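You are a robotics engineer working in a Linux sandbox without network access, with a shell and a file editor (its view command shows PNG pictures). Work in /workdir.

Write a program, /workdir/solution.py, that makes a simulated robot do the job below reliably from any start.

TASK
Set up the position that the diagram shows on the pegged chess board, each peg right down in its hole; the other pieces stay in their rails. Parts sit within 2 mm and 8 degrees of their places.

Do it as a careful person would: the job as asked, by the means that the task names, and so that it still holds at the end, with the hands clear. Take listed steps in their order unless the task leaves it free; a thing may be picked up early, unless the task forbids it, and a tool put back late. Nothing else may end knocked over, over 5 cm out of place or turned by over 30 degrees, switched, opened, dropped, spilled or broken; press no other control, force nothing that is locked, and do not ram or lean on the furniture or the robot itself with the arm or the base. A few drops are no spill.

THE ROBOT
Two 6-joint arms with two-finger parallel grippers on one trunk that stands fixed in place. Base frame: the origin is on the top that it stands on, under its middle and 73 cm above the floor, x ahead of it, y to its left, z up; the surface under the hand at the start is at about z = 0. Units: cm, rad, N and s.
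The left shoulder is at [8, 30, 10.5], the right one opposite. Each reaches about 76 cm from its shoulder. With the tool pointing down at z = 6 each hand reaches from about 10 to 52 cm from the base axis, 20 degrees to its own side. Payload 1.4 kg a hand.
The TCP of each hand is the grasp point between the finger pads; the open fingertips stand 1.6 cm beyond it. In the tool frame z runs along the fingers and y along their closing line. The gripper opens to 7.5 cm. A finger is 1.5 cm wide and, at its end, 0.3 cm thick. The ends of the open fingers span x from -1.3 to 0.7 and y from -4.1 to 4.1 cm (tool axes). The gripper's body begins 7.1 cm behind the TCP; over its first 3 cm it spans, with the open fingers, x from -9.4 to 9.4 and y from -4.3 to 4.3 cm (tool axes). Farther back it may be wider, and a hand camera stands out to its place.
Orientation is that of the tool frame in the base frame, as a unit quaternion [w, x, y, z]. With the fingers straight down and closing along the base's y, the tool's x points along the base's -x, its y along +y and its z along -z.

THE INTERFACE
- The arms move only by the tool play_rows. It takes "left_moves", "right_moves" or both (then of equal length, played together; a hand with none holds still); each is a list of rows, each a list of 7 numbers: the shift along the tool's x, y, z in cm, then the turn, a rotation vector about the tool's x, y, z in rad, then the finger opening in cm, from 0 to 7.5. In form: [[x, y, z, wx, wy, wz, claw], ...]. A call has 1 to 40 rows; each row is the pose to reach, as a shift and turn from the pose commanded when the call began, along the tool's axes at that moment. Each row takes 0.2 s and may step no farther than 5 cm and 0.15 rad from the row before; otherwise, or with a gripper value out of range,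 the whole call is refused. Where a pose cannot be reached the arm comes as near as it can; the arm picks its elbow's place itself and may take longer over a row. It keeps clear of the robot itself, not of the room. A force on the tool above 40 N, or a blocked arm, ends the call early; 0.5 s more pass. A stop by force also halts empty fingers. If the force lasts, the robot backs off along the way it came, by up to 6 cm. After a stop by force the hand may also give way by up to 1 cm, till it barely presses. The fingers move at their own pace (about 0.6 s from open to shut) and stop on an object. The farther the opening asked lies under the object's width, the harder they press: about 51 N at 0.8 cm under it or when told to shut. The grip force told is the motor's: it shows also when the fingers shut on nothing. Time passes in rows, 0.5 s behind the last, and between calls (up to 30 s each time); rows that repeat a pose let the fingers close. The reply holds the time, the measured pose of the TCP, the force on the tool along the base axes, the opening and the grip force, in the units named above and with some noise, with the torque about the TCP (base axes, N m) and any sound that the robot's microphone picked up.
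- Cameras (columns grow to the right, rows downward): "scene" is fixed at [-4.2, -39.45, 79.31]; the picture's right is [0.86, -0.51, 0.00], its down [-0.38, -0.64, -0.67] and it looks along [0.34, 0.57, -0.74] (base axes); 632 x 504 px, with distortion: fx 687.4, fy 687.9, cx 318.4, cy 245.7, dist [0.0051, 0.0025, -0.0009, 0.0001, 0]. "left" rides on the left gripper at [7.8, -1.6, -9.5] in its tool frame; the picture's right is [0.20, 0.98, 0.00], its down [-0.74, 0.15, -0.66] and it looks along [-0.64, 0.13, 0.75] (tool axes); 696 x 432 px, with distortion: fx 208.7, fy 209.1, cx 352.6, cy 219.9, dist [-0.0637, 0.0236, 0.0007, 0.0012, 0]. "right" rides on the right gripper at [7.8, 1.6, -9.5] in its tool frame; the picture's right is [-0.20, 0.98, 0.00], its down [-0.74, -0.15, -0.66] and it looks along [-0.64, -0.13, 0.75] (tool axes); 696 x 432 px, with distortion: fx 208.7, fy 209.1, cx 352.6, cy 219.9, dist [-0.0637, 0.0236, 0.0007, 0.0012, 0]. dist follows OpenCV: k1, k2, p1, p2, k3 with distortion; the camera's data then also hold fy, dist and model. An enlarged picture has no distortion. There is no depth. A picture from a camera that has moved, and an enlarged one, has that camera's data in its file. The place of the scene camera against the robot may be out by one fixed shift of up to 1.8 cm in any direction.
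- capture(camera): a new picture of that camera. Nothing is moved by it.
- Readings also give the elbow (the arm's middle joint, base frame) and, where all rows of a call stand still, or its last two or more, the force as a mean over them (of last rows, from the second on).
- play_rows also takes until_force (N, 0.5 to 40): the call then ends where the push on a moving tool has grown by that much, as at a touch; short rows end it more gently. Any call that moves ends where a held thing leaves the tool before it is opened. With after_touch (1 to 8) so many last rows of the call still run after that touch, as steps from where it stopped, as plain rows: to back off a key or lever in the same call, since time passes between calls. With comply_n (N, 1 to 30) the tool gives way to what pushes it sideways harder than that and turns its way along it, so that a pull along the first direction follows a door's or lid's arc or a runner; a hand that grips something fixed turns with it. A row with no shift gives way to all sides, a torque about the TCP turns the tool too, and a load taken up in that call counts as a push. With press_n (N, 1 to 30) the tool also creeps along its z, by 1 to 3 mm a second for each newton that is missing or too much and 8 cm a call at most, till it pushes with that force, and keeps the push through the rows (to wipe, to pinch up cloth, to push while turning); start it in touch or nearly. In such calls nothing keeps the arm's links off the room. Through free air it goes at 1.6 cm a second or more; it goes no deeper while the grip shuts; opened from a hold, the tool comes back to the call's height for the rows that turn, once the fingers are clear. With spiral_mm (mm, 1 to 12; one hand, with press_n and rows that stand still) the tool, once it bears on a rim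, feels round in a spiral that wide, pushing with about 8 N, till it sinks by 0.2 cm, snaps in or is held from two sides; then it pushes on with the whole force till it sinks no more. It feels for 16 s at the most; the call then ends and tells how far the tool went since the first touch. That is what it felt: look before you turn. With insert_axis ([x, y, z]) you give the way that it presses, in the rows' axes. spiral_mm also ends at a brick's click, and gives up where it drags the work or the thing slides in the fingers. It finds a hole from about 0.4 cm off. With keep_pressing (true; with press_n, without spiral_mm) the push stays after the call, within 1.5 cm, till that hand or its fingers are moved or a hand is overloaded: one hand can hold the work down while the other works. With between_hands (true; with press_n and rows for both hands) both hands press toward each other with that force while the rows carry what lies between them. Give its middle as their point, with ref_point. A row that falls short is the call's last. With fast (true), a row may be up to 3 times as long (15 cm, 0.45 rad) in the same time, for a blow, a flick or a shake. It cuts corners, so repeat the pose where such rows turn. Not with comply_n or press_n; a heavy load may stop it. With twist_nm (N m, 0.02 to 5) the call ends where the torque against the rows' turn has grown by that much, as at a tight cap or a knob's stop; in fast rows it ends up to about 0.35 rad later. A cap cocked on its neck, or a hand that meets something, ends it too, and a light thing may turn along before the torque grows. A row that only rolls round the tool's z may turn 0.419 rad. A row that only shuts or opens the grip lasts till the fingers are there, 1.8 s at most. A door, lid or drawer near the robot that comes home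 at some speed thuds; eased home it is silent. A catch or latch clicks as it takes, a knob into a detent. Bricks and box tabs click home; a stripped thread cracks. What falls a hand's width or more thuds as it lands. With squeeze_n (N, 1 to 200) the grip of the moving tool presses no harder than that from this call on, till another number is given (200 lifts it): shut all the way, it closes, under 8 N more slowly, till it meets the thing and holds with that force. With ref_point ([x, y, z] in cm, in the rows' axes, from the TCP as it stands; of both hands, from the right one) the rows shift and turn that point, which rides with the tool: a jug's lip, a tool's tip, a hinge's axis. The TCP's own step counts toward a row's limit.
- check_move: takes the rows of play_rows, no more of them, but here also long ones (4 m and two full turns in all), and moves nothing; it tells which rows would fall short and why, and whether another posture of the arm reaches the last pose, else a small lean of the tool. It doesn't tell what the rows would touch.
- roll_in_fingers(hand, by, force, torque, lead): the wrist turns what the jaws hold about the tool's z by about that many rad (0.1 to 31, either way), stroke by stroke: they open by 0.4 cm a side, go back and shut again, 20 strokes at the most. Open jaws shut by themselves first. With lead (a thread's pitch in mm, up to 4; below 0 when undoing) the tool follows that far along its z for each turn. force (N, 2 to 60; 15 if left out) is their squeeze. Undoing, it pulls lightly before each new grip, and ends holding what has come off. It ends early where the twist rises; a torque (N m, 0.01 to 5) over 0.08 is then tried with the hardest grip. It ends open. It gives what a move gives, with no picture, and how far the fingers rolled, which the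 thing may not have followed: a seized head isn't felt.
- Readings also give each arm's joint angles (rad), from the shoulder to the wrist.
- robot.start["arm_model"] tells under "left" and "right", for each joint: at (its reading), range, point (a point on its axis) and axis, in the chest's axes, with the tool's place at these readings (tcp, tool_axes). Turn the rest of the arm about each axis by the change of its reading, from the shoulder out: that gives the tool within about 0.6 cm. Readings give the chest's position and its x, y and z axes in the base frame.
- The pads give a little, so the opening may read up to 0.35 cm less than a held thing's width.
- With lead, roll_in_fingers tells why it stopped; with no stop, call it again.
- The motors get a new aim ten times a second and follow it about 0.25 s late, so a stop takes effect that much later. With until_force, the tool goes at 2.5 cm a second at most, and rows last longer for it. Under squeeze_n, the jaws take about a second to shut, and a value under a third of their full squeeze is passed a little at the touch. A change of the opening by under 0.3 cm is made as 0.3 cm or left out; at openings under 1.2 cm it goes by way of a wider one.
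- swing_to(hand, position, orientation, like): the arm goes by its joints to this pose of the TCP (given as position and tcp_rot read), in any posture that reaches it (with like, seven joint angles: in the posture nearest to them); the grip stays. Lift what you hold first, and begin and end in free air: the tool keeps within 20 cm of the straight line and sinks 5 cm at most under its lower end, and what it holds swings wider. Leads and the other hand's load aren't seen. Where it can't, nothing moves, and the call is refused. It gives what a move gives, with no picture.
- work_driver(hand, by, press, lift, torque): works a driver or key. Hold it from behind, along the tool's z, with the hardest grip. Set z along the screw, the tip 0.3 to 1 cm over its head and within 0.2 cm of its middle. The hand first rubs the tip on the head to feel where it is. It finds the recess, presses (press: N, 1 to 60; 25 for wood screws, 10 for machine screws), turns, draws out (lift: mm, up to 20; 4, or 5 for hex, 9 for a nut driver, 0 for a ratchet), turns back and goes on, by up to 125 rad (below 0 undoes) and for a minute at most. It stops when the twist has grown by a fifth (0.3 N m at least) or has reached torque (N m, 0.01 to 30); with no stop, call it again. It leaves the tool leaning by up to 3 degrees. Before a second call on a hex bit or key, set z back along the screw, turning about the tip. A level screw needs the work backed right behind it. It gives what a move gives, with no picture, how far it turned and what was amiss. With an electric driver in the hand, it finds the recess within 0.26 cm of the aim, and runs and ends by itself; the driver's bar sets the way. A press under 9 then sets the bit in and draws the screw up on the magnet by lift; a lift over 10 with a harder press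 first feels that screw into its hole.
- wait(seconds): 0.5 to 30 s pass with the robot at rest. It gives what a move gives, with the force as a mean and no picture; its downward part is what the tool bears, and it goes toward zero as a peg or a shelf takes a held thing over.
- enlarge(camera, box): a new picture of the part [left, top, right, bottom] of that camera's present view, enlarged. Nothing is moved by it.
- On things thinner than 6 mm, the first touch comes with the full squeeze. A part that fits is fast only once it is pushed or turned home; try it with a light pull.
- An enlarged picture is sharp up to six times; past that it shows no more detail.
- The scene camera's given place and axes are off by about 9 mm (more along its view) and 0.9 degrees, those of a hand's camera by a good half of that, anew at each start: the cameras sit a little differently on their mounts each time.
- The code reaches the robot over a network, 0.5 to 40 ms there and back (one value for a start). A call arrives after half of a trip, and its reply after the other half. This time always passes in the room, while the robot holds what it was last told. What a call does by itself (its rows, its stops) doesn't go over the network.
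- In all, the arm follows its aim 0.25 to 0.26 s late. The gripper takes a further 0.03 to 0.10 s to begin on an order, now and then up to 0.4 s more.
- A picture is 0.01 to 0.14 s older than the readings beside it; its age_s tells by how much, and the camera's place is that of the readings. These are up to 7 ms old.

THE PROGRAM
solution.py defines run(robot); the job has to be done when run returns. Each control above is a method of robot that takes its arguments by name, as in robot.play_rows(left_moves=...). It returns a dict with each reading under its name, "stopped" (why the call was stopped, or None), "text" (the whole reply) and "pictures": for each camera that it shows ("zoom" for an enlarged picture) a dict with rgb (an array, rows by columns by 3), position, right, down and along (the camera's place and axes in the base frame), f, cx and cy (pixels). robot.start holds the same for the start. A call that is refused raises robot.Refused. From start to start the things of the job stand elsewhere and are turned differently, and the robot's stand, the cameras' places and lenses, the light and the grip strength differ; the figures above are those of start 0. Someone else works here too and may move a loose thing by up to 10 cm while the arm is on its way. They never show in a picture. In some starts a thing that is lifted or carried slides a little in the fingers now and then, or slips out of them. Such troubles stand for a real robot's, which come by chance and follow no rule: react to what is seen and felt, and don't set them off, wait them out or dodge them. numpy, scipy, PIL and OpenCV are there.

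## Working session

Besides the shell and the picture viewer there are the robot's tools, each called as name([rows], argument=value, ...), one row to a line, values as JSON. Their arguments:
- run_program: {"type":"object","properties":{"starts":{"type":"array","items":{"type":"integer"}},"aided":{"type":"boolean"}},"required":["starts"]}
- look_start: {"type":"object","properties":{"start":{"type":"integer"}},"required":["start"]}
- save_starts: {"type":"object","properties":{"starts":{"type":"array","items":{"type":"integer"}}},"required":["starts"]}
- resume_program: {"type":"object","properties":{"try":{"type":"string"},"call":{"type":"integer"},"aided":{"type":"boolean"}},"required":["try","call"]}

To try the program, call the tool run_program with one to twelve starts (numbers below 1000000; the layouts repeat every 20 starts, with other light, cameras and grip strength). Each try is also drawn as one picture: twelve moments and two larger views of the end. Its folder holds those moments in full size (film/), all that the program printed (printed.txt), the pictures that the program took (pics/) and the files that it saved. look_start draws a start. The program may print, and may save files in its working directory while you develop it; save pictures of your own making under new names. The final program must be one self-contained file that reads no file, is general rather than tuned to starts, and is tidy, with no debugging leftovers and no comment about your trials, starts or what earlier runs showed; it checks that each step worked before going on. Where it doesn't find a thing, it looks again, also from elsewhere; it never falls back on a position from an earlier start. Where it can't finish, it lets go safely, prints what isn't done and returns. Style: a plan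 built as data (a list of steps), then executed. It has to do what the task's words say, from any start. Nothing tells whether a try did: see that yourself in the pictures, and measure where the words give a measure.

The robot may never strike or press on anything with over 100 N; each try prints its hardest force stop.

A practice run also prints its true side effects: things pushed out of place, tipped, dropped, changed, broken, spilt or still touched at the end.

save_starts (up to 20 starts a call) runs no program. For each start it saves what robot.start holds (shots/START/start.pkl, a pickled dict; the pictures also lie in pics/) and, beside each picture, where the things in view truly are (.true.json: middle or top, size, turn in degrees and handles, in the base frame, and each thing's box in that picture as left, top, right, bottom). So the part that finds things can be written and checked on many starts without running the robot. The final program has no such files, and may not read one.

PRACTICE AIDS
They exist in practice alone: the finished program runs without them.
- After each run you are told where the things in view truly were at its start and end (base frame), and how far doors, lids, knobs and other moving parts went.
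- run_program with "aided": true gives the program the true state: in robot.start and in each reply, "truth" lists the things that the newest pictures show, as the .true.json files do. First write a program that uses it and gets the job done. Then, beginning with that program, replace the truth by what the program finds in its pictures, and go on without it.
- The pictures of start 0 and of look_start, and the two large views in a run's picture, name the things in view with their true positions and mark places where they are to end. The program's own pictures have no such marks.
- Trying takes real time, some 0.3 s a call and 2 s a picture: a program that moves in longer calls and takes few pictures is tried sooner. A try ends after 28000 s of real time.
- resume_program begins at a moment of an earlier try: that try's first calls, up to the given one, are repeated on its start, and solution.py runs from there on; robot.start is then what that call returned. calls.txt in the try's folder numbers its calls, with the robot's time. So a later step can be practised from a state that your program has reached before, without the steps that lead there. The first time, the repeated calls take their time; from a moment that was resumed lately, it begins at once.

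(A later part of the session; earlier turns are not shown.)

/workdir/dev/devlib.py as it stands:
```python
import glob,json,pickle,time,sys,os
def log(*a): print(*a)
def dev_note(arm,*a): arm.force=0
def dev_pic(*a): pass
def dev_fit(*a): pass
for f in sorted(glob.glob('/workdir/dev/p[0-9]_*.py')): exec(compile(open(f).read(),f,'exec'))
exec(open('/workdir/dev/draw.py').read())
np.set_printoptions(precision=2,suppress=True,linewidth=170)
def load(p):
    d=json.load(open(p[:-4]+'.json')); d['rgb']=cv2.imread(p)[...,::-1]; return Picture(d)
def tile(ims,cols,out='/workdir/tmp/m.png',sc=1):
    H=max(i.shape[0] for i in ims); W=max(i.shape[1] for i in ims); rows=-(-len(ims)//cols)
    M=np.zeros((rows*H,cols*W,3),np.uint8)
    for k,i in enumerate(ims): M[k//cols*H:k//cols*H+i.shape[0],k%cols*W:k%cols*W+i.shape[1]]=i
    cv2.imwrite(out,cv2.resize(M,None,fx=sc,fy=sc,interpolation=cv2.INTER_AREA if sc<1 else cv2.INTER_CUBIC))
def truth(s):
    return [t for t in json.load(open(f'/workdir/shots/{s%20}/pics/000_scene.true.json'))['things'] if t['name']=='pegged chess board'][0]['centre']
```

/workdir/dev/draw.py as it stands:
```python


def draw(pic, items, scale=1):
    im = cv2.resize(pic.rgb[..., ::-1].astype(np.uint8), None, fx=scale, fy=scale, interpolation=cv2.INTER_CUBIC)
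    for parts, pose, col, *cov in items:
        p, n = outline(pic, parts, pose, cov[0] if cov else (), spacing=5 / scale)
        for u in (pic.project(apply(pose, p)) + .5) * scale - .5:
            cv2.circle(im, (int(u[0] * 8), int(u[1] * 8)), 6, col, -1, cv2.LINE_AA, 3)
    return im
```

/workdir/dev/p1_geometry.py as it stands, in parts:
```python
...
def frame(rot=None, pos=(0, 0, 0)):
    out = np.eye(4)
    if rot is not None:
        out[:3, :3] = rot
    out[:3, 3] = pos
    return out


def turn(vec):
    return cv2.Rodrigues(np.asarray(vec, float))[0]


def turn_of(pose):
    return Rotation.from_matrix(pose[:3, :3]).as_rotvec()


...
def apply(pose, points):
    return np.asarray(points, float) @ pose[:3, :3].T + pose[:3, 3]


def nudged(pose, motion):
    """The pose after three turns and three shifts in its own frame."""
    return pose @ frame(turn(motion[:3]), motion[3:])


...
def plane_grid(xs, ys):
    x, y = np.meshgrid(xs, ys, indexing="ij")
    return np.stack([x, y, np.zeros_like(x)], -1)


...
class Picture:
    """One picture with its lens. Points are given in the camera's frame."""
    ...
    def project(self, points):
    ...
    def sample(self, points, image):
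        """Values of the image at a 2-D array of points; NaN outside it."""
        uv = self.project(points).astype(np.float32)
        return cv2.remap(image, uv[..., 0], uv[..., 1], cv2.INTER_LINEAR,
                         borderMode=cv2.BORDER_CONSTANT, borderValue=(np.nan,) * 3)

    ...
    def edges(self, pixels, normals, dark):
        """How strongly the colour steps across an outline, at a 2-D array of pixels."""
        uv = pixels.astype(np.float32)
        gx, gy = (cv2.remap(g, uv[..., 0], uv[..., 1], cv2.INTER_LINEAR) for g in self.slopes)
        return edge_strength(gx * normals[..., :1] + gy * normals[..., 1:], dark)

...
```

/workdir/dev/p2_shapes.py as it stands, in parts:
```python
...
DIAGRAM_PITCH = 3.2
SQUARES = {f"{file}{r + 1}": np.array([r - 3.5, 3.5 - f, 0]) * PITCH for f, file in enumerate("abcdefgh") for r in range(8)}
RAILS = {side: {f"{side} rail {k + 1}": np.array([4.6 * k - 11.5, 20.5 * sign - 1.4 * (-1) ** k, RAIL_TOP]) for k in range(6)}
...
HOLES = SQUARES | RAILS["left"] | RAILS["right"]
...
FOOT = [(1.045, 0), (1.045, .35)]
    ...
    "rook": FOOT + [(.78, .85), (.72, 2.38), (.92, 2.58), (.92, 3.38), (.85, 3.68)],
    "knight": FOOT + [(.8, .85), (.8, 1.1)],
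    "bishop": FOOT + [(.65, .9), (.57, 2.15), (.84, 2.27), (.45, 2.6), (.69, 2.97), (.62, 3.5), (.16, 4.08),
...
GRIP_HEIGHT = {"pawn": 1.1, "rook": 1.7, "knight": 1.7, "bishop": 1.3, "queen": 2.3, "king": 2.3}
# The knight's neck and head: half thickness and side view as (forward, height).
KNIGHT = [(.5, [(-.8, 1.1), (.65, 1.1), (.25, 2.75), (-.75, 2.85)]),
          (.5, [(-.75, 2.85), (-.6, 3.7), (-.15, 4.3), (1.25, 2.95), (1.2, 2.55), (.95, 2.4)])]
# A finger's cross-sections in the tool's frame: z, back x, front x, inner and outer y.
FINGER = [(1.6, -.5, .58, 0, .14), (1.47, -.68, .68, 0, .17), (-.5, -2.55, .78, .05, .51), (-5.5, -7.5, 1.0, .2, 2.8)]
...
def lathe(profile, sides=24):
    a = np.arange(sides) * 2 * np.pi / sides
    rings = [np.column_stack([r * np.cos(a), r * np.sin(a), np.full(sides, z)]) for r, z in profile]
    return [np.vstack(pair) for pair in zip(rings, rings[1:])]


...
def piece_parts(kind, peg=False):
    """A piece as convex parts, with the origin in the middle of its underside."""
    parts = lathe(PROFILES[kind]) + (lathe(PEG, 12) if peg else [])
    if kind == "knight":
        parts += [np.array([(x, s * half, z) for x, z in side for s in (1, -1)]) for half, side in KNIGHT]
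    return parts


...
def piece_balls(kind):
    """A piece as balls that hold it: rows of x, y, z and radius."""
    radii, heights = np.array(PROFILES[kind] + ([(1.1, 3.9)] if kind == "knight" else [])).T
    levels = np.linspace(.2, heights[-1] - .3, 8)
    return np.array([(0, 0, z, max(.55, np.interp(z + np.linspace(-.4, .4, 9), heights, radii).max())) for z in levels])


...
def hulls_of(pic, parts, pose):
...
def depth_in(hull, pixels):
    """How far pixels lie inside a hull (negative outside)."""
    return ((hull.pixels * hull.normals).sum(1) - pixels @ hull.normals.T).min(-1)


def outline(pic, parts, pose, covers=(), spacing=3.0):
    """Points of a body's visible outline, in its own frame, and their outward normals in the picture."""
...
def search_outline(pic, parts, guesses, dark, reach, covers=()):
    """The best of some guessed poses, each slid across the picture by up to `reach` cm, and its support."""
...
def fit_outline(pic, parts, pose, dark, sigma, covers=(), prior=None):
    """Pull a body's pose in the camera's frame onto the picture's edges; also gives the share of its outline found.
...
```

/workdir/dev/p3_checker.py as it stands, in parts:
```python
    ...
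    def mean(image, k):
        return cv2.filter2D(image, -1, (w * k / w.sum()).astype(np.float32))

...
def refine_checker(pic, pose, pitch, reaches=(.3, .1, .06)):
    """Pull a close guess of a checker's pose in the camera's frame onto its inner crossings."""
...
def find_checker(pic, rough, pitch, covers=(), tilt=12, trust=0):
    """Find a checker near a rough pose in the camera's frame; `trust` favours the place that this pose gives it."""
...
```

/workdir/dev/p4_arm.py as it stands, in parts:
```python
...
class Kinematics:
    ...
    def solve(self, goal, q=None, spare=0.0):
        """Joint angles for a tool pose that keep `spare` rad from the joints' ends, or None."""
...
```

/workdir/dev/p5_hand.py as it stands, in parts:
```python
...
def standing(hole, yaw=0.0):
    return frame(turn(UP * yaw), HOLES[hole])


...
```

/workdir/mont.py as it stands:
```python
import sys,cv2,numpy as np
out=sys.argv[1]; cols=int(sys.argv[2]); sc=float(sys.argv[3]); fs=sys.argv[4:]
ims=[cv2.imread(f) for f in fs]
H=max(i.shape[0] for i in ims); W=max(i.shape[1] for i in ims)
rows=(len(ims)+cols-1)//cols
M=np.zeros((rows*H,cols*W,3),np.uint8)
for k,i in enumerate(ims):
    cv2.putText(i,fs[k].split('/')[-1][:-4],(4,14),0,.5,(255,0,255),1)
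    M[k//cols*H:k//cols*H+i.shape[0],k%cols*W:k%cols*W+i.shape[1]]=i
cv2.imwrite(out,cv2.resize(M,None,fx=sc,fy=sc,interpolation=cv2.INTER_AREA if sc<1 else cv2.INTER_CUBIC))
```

```bash
cd /workdir/runs; cat 008_*/log.txt | cut -c1-200
```

```text
    7     crossings 43
    7     look left tip [-0.71  6.15 14.69] jump [  3.95 -10.47   0.78] [ 0.35  3.82 -1.16] F [ 0.   0.4 -2.7] w 7.49
    9     crossings 41
    9     look left tip [-0.4   3.22 10.93] jump [-0.14  0.02  0.05] [ 0.41 -0.16  0.19] F [1.4 1.2 3. ] w 7.49
    9   fingers left [ 0.77 -0.4   0.02] [ 0.17  0.06 -0.23] share 0.72 0.71
    9     look left tip [-1.19  3.29 10.59] jump [-0.8   0.07 -0.34] [ 0.16 -0.19 -0.15] F [1.4 1.2 3. ] w 7.49
   12 card (43, array([[-0.87, -0.01,  0.49],
       [26.59,  7.08, 10.74]]))
   15     crossings 41
   15     look left tip [ 2.84 22.19 10.37] jump [ 0.12  0.87 -0.32] [-2.55 -1.15  0.66] F [-3.3 -2.3 -2.9] w 7.49
   19     crossings None
   23     crossings 41
   23     look right tip [ -1.02 -25.55  13.77] jump [ 3.68 -8.85 -0.21] [-0.83  3.1  -4.25] F [2.  0.2 2.4] w 7.49
   26     crossings 37
   26     look right tip [ 1.12 -2.8  11.19] jump [ 1.41  0.08 -0.03] [-0.37 -1.03 -0.17] F [-3.9 -6.1 -4.8] w 7.49
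   26   fingers right [ 0.49 -0.14 -0.81] [ 0.32  0.04 -0.19] share 0.69 0.69
   26     look right tip [ 0.57 -3.4  11.72] jump [-0.55 -0.57  0.53] [ 0.34  0.15 -0.06] F [-3.9 -6.1 -4.8] w 7.49
   30     crossings 40
   30     look right tip [  0.19 -21.28  11.16] jump [-1.11 -0.21  0.27] [0.32 3.14 0.6 ] F [2.1 1.3 1. ] w 7.49
   34     crossings 23
   34     look right tip [  0.7  -19.1    7.88] jump [-0.39  0.01 -0.16] [ 0.84 -3.61 -0.33] F [-1.  -4.1 -2.1] w 7.49
   37 real 1798926438.5691288 1798926496.3178864
    7     crossings 37
    7     look left tip [-6.69 27.08 14.76] jump [-1.96 10.51  0.74] [-2.24  0.56 -0.26] F [-1.4  0.  -1.5] w 7.49
   10     crossings 40
   10     look left tip [-0.19  2.88 10.96] jump [ 0.03 -0.1  -0.26] [-0.03  0.61  0.05] F [-3.6  6.1 -3.9] w 7.49
   10   fingers left [0.08 0.21 0.76] [ 0.09 -0.01 -0.28] share 0.73 0.73
   10     look left tip [ 0.13  2.91 10.24] jump [ 0.34  0.03 -0.71] [ 0.17 -0.12 -0.21] F [-3.6  6.1 -3.9] w 7.49
   13 card (45, array([[-0.87, -0.  ,  0.5 ],
       [25.53, -3.54, 11.05]]))
   17     crossings 42
   17     look left tip [ 0.79 20.98 10.79] jump [-0.13 -0.16 -0.1 ] [ 0.28 -1.22 -0.12] F [-4.  -0.1 -2.1] w 7.49
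   22     crossings None
   27     crossings 49
   27     look right tip [-5.65 -6.24 13.3 ] jump [-0.88 10.48 -0.67] [0.92 0.54 2.04] F [2.2 0.7 1.6] w 7.49
   29     crossings 41
   29     look right tip [-0.19 -2.84 10.92] jump [-0.05  0.2   0.08] [-0.14 -0.13 -0.04] F [-3.6 -1.5 -2.8] w 7.49
   29   fingers right [ 0.67 -0.28 -0.63] [0.05 0.04 0.07] share 0.46 0.50
   29     look right tip [-0.71 -3.55 11.22] jump [-0.55 -0.73  0.29] [ 0.04 -0.03  0.08] F [-3.6 -1.5 -2.8] w 7.49
   32     crossings 44
   32     look right tip [  3.14 -20.62  10.87] jump [ 0.34  0.73 -0.09] [-0.06 -2.18 -0.94] F [-3.5  2.3 -2.6] w 7.49
   36     crossings 16
   36     look right tip [  1.7  -19.73   8.44] jump [ 0.3  -0.67  0.15] [-0.9   1.65  0.96] F [ 3.2 -0.6  3.3] w 7.49
   39 real 1798926438.5368755 1798926498.4921708
    7     crossings 38
    7     look left tip [-5.69 17.73 14.24] jump [-1.17  0.95  0.31] [-3.44 -0.1  -0.56] F [ 3.1 -1.7  2.7] w 7.5
   10     crossings 41
   10     look left tip [-0.27  3.15 10.69] jump [-0.11  0.13 -0.3 ] [-0.27  0.29  0.02] F [-2.2  1.8 -2.4] w 7.5
   10   fingers left [ 0.17 -0.59  0.41] [ 0.45  0.04 -0.46] share 0.81 0.71
   10     look left tip [-0.6   2.65 10.26] jump [-0.32 -0.49 -0.45] [ 0.46 -0.39 -0.21] F [-2.2  1.8 -2.4] w 7.5
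   13 card (44, array([[-0.87,  0.  ,  0.49],
       [25.4 ,  1.55, 11.45]]))
   17     crossings 42
   17     look left tip [ 0.72 20.54 11.08] jump [-0.1  -0.57  0.17] [ 1.46 -0.87  0.14] F [-4.1 -2.6 -2.1] w 7.5
   21     crossings None
   26     crossings 45
   26     look right tip [ -5.64 -15.02  13.8 ] jump [-0.92  1.48 -0.07] [-2.39  4.02 -1.76] F [2.5 0.8 2. ] w 7.5
   29     crossings 40
   29     look right tip [ 0.22 -3.2  10.72] jump [ 0.2  -0.2  -0.13] [-0.27 -0.94 -0.38] F [-2.6 -4.1 -2.6] w 7.5
   29   fingers right [ 0.43 -0.01 -0.61] [ 0.16  0.06 -0.18] share 0.44 0.52
   29     look right tip [-0.28 -3.59 11.09] jump [-0.51 -0.39  0.37] [ 0.21  0.06 -0.12] F [-2.6 -4.1 -2.6] w 7.5
   32     crossings 44
   32     look right tip [  0.41 -21.7   11.1 ] jump [-0.43 -0.4   0.27] [1.39 2.79 0.79] F [-3.9  1.4 -2.5] w 7.5
   36     crossings 20
   36     look right tip [  0.86 -19.49   8.46] jump [-0.18 -0.33  0.32] [ 0.2  -2.18 -0.74] F [-2.7 -2.7 -2. ] w 7.5
   39 real 1798926437.021976 1798926496.5644226
```

```bash
cd /workdir/runs; ls 008_start0/pics | grep png | tr '\n' ' '; python ../mont.py ../tmp/m.png 4 0.7 $(ls 008_start6/pics/*.png | grep -v 000_)
```

```text
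000_left.png 000_right.png 000_scene.png 007_left.png 009_left.png 010_zoom.png 012_left.png 013_zoom.png 016_left.png 017_zoom.png 018_zoom.png 021_left.png 022_zoom.png 025_right.png 028_right.png 029_zoom.png 031_right.png 032_zoom.png 033_zoom.png 036_right.png 037_zoom.png 
```

View /workdir/tmp/m.png

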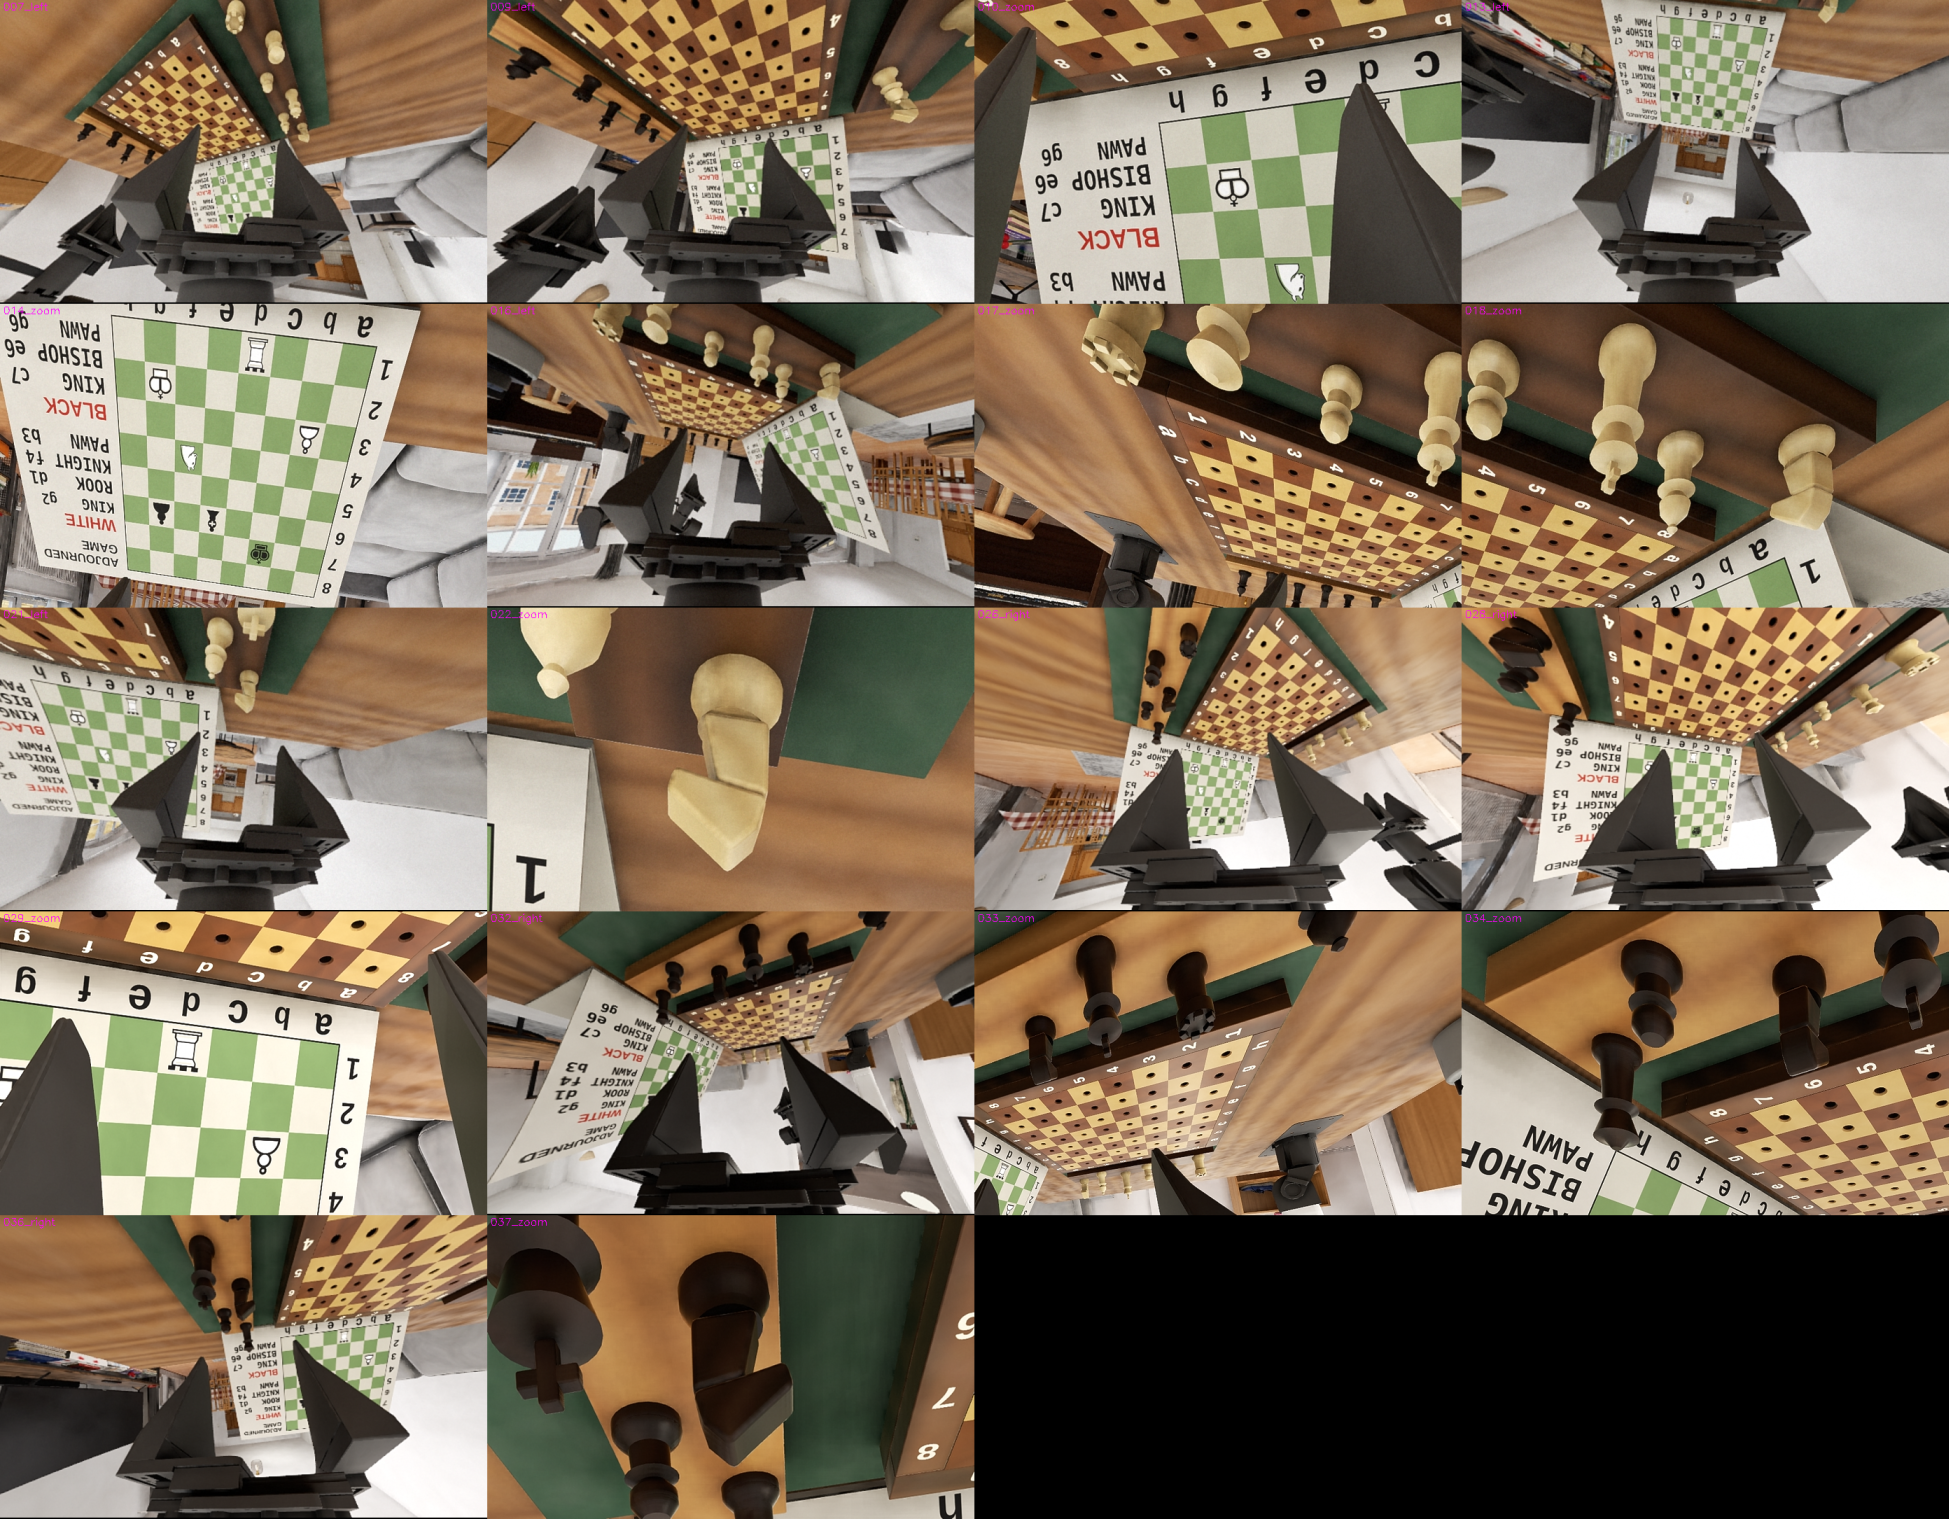

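```bash
cd /workdir/dev; cat >> devlib.py <<'E'
def recs(run):
    R=pickle.load(open(f'/workdir/runs/{run}/rec.pkl','rb'))['rec']
    for r in R:
        d=dict(r['pic']); d['rgb']=cv2.imdecode(d['rgb'],1); r['pic']=Picture(d)
    return R
E
cat > t12.py <<'E'
exec(open('devlib.py').read())
ims=[]; data=[]
for run in ('008_start0','008_start6','008_start12'):
    R=recs(run)
    for i,hole,yaw,dark in ((9,'left rail 6',-np.pi/2,False),(17,'right rail 4',np.pi/2,True),(7,'left rail 6',-np.pi/2,False),(15,'right rail 4',np.pi/2,True)):
        r=R[i]; pic=r['pic']; parts=piece_parts('knight')
        g,s=search_outline(pic,parts,[r['view']@standing(hole,yaw)],dark,1.2)
        p,sh=fit_outline(pic,parts,g,dark,[.015]*3+[.3]*3)
        print(run,i,s,sh,(inv(r['view'])@p)[:3,3]-HOLES[hole])
        im=draw(pic,[(parts,p,(255,0,255))],1)
        uv=pic.project(apply(p,[0,0,2])).astype(int); h=int(3.0*pic.f[0]/apply(p,[0,0,2])[2])
        im=cv2.getRectSubPix(im,(2*h*3//4,2*h),(float(uv[0]),float(uv[1])))
        ims.append(cv2.resize(im,(360,480),interpolation=cv2.INTER_CUBIC)[::-1,::-1]); data.append((pic,p,dark))
tile(ims,4)
pickle.dump([(d[1],d[2]) for d in data],open('../tmp/kn.pkl','wb'))
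E
python t12.py
```

```text
008_start0 9 0.6009917259216309 0.625344887217556 [-0.46  0.68 -0.31]
008_start0 17 0.6223444938659668 0.5421970903514975 [0.03 0.06 0.03]
008_start0 7 0.7312427163124084 0.46044490559706963 [0.05 0.08 0.01]
008_start0 15 0.6901875734329224 0.7065109892881761 [-0.02  0.16 -0.06]
008_start6 9 0.6404655575752258 0.5620261602004246 [-0.11 -0.09  0.43]
008_start6 17 0.5924339890480042 0.5487174588182461 [0.01 0.04 0.05]
008_start6 7 0.6960931420326233 0.5785510895868768 [0.02 0.12 0.09]
008_start6 15 0.7354210019111633 0.6936350027749759 [ 0.    0.12 -0.05]
008_start12 9 0.6480794548988342 0.5958951425990086 [-0.21  0.06  0.08]
008_start12 17 0.6629296541213989 0.643970212634209 [0.03 0.06 0.03]
008_start12 7 0.7335003018379211 0.4789052456546347 [ 0.11  0.1  -0.03]
008_start12 15 0.6169589161872864 0.5913589459429712 [ 0.05  0.14 -0.08]
```

View /workdir/tmp/m.png

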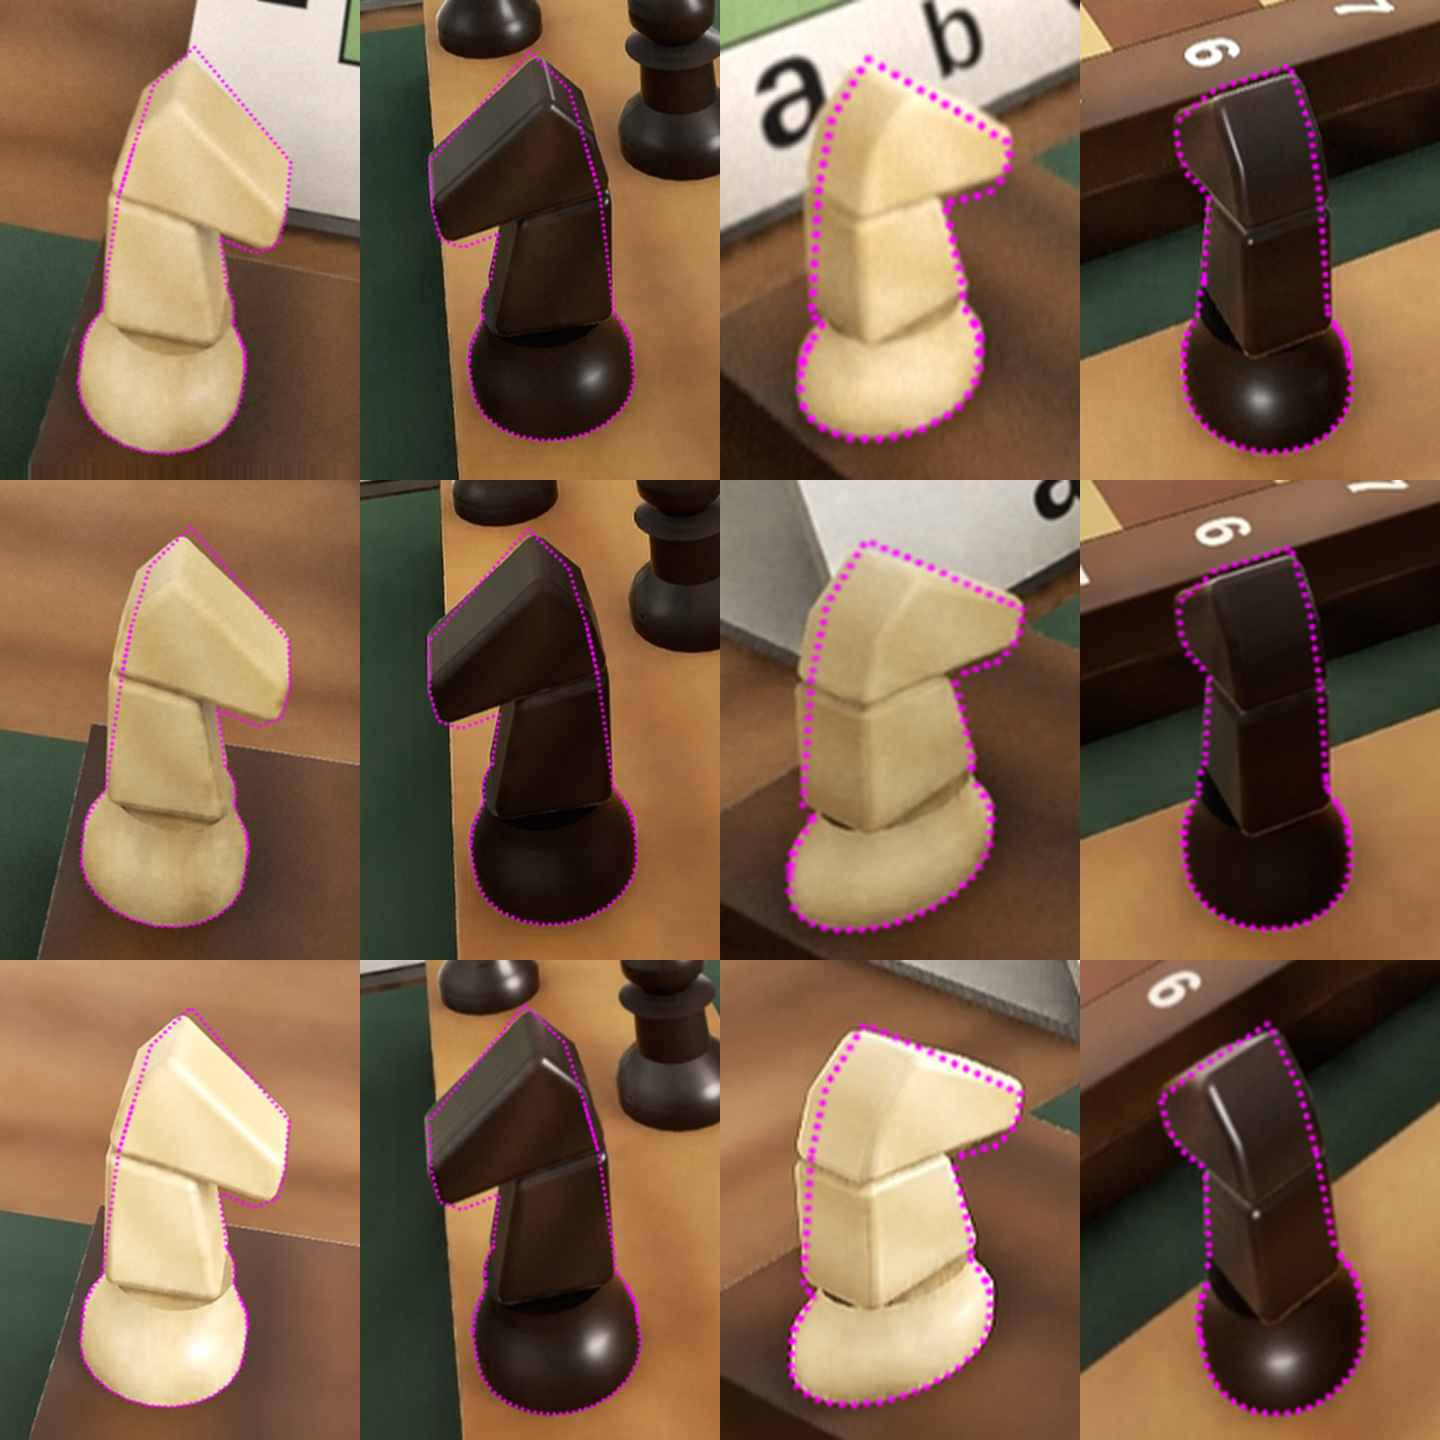

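```bash
cd /workdir/dev; cat > bundle.py <<'E'
def edge_points(pic,parts,pose,dark,covers=(),reach=5):
    points,normals=outline(pic,parts,pose,covers)
    pixels=pic.project(apply(pose,points)); offsets=np.arange(-reach,reach+.1,.25)
    gain=pic.edges(pixels[:,None]+offsets[:,None]*normals[:,None],normals[:,None],dark)
    gain=np.where(gain>=maximum_filter(gain,(1,5)),gain,0); gain[:,[0,-1]]=0
    at=(gain/(gain+.03)*np.exp(-.5*(offsets/reach)**2)).argmax(1)
    ok=gain[np.arange(len(at)),at]>.025
    return (pixels+offsets[at,None]*normals)[ok]
def bundle(make,p0,psig,views,iters=(9,7,5,4,3,3)):
    """views: dict(pic,prior,pose,sigma,dark,covers)"""
    p=np.array(p0,float); p0=p.copy(); psig=np.broadcast_to(psig,p.shape)
    for reach in iters:
        n=len(p); H=np.diag(psig**-2.0); g=-(p-p0)/psig**2; keep=[]; rr=[]
        for v in views:
            pic=v['pic']; E=edge_points(pic,make(p),v['pose'],v['dark'],v.get('covers',()),reach)
            f=lambda pp,pose: np.max([depth_in(h,E) for h in hulls_of(pic,make(pp),pose)],0)
            r=f(p,v['pose']); rr.append(r)
            Js=np.column_stack([(f(p+d,v['pose'])-r)/2e-3 for d in np.eye(n)*2e-3])
            Jp=np.column_stack([(f(p,nudged(v['pose'],d))-r)/1e-3 for d in np.eye(6)*1e-3])
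            w=1/(1+(2.2*r/reach)**2)**2/4
            away=inv(v['prior'])@v['pose']; away=np.r_[turn_of(away),away[:3,3]]; S=np.asarray(v['sigma'],float)**-2
            A=Jp.T@(Jp*w[:,None])+np.diag(S); B=Jp.T@(Js*w[:,None]); b=-Jp.T@(w*r)-S*away
            H+=Js.T@(Js*w[:,None])-B.T@inv(A)@B; g+=-Js.T@(w*r)-B.T@inv(A)@b; keep.append((A,B,b))
        dp=np.linalg.solve(H,g); p=p+dp
        for v,(A,B,b) in zip(views,keep): v['pose']=nudged(v['pose'],np.linalg.solve(A,b-B@dp))
        print('reach',reach,'med',np.median(abs(np.concatenate(rr))).round(2))
    return p
E
cat > t13.py <<'E'
exec(open('devlib.py').read()); exec(open('bundle.py').read())
views=[]
for run in ('008_start0','008_start6','008_start12'):
    R=recs(run)
    for i,hole,yaw,dark in ((9,'left rail 6',-np.pi/2,False),(17,'right rail 4',np.pi/2,True),(7,'left rail 6',-np.pi/2,False),(15,'right rail 4',np.pi/2,True)):
        r=R[i]; pic=r['pic']; parts=piece_parts('knight'); pr=r['view']@standing(hole,yaw)
        g,s=search_outline(pic,parts,[pr],dark,1.2)
        p,sh=fit_outline(pic,parts,g,dark,[.015]*3+[.3]*3)
        views.append(dict(pic=pic,prior=pr,pose=p,dark=dark,sigma=[.03]*3+[.6]*3 if i==9 else [.004]*3+[.04]*3))
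def make(p):
    parts=lathe(FOOT+[(p[0],p[1])])
    for half,side in ((p[2],p[3:11].reshape(-1,2)),(p[2],p[11:].reshape(-1,2))):
        parts.append(np.array([(x,s*half,z) for x,z in side for s in (1,-1)]))
    return parts
p0=np.r_[.8,.9,.5,-.82,.95,.62,.95,.25,2.75,-.88,2.7, -.88,2.7,-.68,3.7,-.15,4.25,1.25,2.95,1.2,2.6,.95,2.45]
p=bundle(make,p0,.15,views); print(p)
ims=[]
for v in views:
    pic,P=v['pic'],v['pose']; print((inv(v['prior'])@P)[:3,3])
    im=draw(pic,[(make(p),P,(255,0,255))],1)
    uv=pic.project(apply(P,[0,0,2])).astype(int); h=int(3.0*pic.f[0]/apply(P,[0,0,2])[2])
    im=cv2.getRectSubPix(im,(2*h*3//4,2*h),(float(uv[0]),float(uv[1])))
    ims.append(cv2.resize(im,(360,480),interpolation=cv2.INTER_CUBIC)[::-1,::-1])
tile(ims[4:8],4)
E
python t13.py
```

```text
reach 9 med 0.75
reach 7 med 0.5
reach 5 med 0.5
reach 4 med 0.5
reach 3 med 0.5
reach 3 med 0.5
[ 0.81  0.91  0.52 -0.77  0.91  0.67  1.11  0.17  2.72 -0.93  2.89 -0.93  2.92 -0.8   3.65 -0.3   4.22  1.19  3.06  1.15  2.64  1.05  2.55]
[-0.69 -0.4  -0.36]
[ 0.06 -0.03  0.03]
[-0.05  0.04  0.02]
[0.08 0.05 0.02]
[ 0.08 -0.08  0.42]
[ 0.04 -0.02  0.04]
[-0.08  0.06  0.03]
[0.05 0.02 0.01]
[-0.06 -0.21  0.09]
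[ 0.06 -0.04  0.02]
[-0.11  0.06  0.03]
[ 0.06 -0.01  0.01]
```

View /workdir/tmp/m.png

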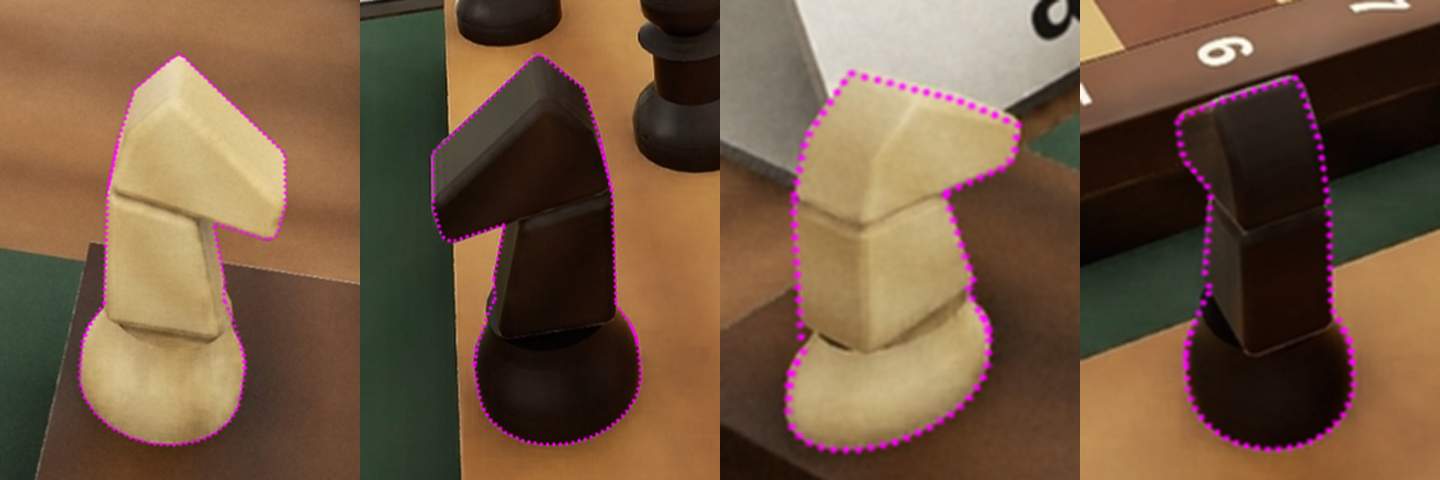

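```bash
cd /workdir/dev; python - <<'E'
s=open('p2_shapes.py').read()
s=s.replace('"knight": FOOT + [(.8, .85), (.8, 1.1)],','"knight": FOOT + [(.81, .91)],')
i=s.index("# The knight's neck"); j=s.index("# A finger's")
s=s[:i]+'''# The knight's neck and head, seen from the side, as (forward, height).
KNIGHT = [[(-.77, .91), (.68, .91), (.17, 2.72), (-.93, 2.9)],
          [(-.93, 2.9), (-.8, 3.65), (-.3, 4.22), (1.19, 3.06), (1.15, 2.64), (1.05, 2.55)]]
'''+s[j:]
s=s.replace("[np.array([(x, s * half, z) for x, z in side for s in (1, -1)]) for half, side in KNIGHT]","[np.array([(x, y, z) for x, z in side for y in (-.52, .52)]) for side in KNIGHT]")
s=s.replace('([(1.1, 3.9)] if kind','([(.95, 2), (1.2, 3), (.7, 4.2)] if kind')
open('p2_shapes.py','w').write(s)
E
cat > t14.py <<'E'
exec(open('devlib.py').read())
def glyph_shape(patch):
    n=len(patch); rim=np.r_[patch[3:6,3:-3].reshape(-1,3),patch[3:-3,3:6].reshape(-1,3),patch[3:-3,-6:-3].reshape(-1,3)]
    paper=np.median(rim,0)
    rel=(patch/paper)[...,1]
    ink=(rel<.8); ink[:3]=ink[-3:]=ink[:,:3]=ink[:,-3:]=False
    return rel,ink
ims=[];P={}
for run in ('008_start0','008_start6','008_start12'):
    R=recs(run); w,z=R[3],R[4]
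    rough = frame(turn([0, -np.radians(60), 0]), [25, 0, 11])
    r=find_checker(w['pic'],w['view']@rough,3.2,tilt=30); pic=z['pic']
    r=refine_checker(pic,z['view']@inv(w['view'])@r.pose,3.2); print(len(r.points),pic.f)
    n=48; xs=-(np.arange(8*n)+.5-4*n)*3.2/n
    flat=pic.sample(apply(r.pose,plane_grid(xs,xs)),pic.rgb)
    for sq in 'g2 d1 f4 b3 c7 e6 g6 a1 h8 e4'.split():
        f,k='abcdefgh'.index(sq[0]),8-int(sq[1]); patch=flat[k*n:k*n+n,f*n:f*n+n]
        rel,ink=glyph_shape(patch); P.setdefault(sq,[]).append(patch)
        ims.append(np.vstack([patch[...,::-1],np.repeat(ink[...,None]*255,3,-1)]).astype(np.uint8))
tile(ims,10,sc=3.5); pickle.dump(P,open('../tmp/patches.pkl','wb'))
E
python t14.py
```

```text
44 [470. 470.]
44 [475.8 475.8]
43 [482.9 482.9]
```

View /workdir/tmp/m.png

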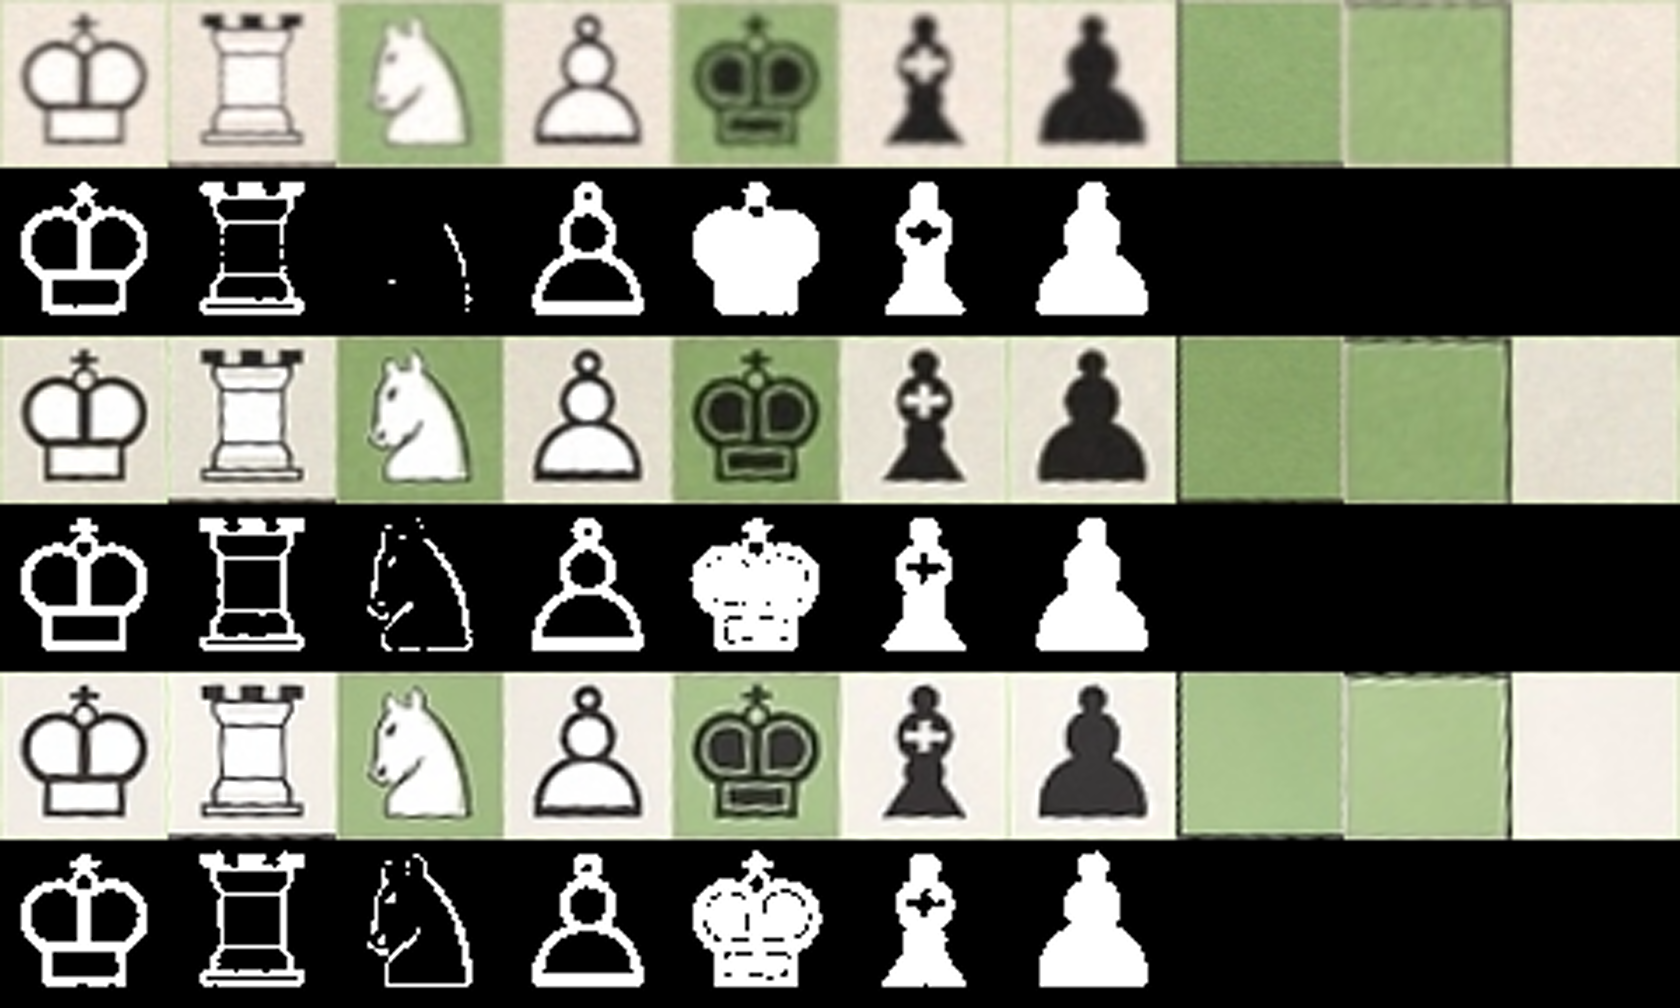

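```bash
cd /workdir/dev; cat > t15.py <<'E'
exec(open('devlib.py').read())
def glyph_rows(patch):
    inner=patch[3:-3,3:-3]
    paper=np.median(np.vstack([inner[:,:2].reshape(-1,3),inner[:,-2:].reshape(-1,3),inner[-1]]),0)
    shade=(inner+10)/(paper+10)
    mark=(abs(shade-1).mean(-1)>.13)
    bands=mark.reshape(14,3,42).sum(1)>=2
    left,right=21-bands.argmax(1),21-bands[:,::-1].argmax(1)
    body=(np.arange(42)>=21-left[:,None])&(np.arange(42)<21+right[:,None])&bands.any(1)[:,None]
    return np.array([left,right])*bands.any(1),mark.mean(),(shade.mean(-1)<.7)[np.repeat(body,3,0)].mean() if body.any() else 0,np.median(shade.mean(-1)[np.repeat(body,3,0)])
P=pickle.load(open('../tmp/patches.pkl','rb'))
for sq,ps in P.items():
    for p in ps:
        r,m,d,md=glyph_rows(p); print(sq,r[0],r[1],'%.2f %.2f %.2f'%(m,d,md))
E
python t15.py 2>/dev/null
```

```text
g2 [ 2  4  4 14 17 18 18 18 16 13 12 12 12  0] [ 2  4  4 14 17 18 18 18 16 13 12 12 12  0] 0.28 0.33 0.88
g2 [ 2  4  3 14 17 18 18 18 16 13 12 12 12  0] [ 2  4  4 14 17 18 18 18 16 13 12 12 12  0] 0.46 0.41 0.91
g2 [ 2  4  3 14 17 18 18 18 16 13 12 12 12  0] [ 2  5  4 14 17 18 18 18 16 13 12 12 12  0] 0.28 0.42 0.91
d1 [15 15 12 11 10 10 10 10 10 11 12 14 15  0] [15 15 12 11 10 10 10  9 10 11 12 14 15  0] 0.23 0.19 0.92
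d1 [15 15 12 11 10 10 10 10 10 11 12 14 15  0] [15 15 12 11 10 10 10 10 10 11 12 14 15  0] 0.36 0.34 0.98
d1 [15 15 12 11  9 10 10 10  9 11 12 15 15  0] [15 15 12 11 10 10 10 10 10 10 12 15 15  0] 0.24 0.34 0.97
f4 [ 0  9 10 10 11 12 12 13 13  9  8  9  8  0] [ 0  1  1  3  8 10 11 13 13 12 14 15 14  0] 0.37 0.00 1.56
f4 [ 0 11 11 12 13 13 14 14 16 14 10 11 12  0] [ 0  1  3  6  8 10 12 14 13 14 14 15 15  0] 0.44 0.06 1.71
f4 [ 0 11 11 12 13 15 15 14 13 14 10 10 10  0] [ 0  3  3  6  9 10 11 13 13 14 15 15 15  0] 0.44 0.13 1.53
b3 [ 3  5  4  7  8  8  7  9 12 14 15 16 16  0] [ 3  5  4  7  8  8  7  9 12 14 15 16 16  0] 0.24 0.35 0.82
b3 [ 3  5  4  7  8  8  7  8 12 14 15 16 16  0] [ 3  4  4  6  8  8  7  8 12 14 15 16 16  0] 0.38 0.45 0.79
b3 [ 3  4  4  7  8  8  7  9 12 14 15 16 16  0] [ 3  4  4  7  8  8  7  9 12 14 15 16 16  0] 0.23 0.46 0.76
c7 [ 2  4  4 15 17 18 19 18 17 13 12 12 12  0] [ 2  4  4 15 17 18 19 18 17 14 12 13 13  0] 0.56 0.79 0.61
c7 [ 3  4  6 14 17 18 19 18 16 14 12 12 12  0] [ 2  5  4 14 17 18 19 18 17 14 12 12 12  0] 0.53 0.75 0.49
c7 [ 1  4 11 14 17 18 18 18 16 13 13 12 12  0] [ 3  5  9 15 18 18 20 18 17 14 12 12 12  0] 0.52 0.71 0.49
e6 [ 3  4  4  7  8  9  7  6  6  6  8 10 11  0] [ 3  5  4  7  9  9  8  6  6  6  8 10 12  0] 0.29 0.73 0.47
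e6 [ 3  5  4  7  8  8  7  6  6  6  8 10 12  0] [ 3  5  4  7  8  9  7  6  6  6  8 10 12  0] 0.28 0.81 0.26
e6 [ 3  5  4  6  8  8  7  6  6  6  8 10 12  0] [ 3  5  5  7  8  9  8  6  7  6  8 10 12  0] 0.29 0.81 0.26
g6 [ 3  4  4  7  8  8  8  9 12 14 15 16 16  0] [ 3  5  5  7  8  9  8  9 12 15 16 16 16  0] 0.42 0.86 0.21
g6 [ 2  4  4  6  8  8  7  8 12 14 15 16 16  0] [ 3  5  4  7  8  8  8  9 12 14 15 16 16  0] 0.41 0.94 0.21
g6 [ 3  4  3  6  8  8  8  9 12 14 15 15 15  0] [ 3  5  4  7  8  8  8  9 13 14 16 16 16  0] 0.42 0.94 0.27
a1 [0 0 0 0 0 0 0 0 0 0 0 0 0 0] [0 0 0 0 0 0 0 0 0 0 0 0 0 0] 0.00 0.00 nan
a1 [0 0 0 0 0 0 0 0 0 0 0 0 0 0] [0 0 0 0 0 0 0 0 0 0 0 0 0 0] 0.00 0.00 nan
a1 [0 0 0 0 0 0 0 0 0 0 0 0 0 0] [0 0 0 0 0 0 0 0 0 0 0 0 0 0] 0.00 0.00 nan
h8 [0 0 0 0 0 0 0 0 0 0 0 0 0 0] [0 0 0 0 0 0 0 0 0 0 0 0 0 0] 0.00 0.00 nan
h8 [-20   0   0   0   0   0   0   0   0   0   0   0   0   0] [21  0  0  0  0  0  0  0  0  0  0  0  0  0] 0.00 0.00 1.15
h8 [0 0 0 0 0 0 0 0 0 0 0 0 0 0] [0 0 0 0 0 0 0 0 0 0 0 0 0 0] 0.00 0.00 nan
e4 [0 0 0 0 0 0 0 0 0 0 0 0 0 0] [0 0 0 0 0 0 0 0 0 0 0 0 0 0] 0.00 0.00 nan
e4 [0 0 0 0 0 0 0 0 0 0 0 0 0 0] [0 0 0 0 0 0 0 0 0 0 0 0 0 0] 0.00 0.00 nan
e4 [0 0 0 0 0 0 0 0 0 0 0 0 0 0] [0 0 0 0 0 0 0 0 0 0 0 0 0 0] 0.00 0.00 nan
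```

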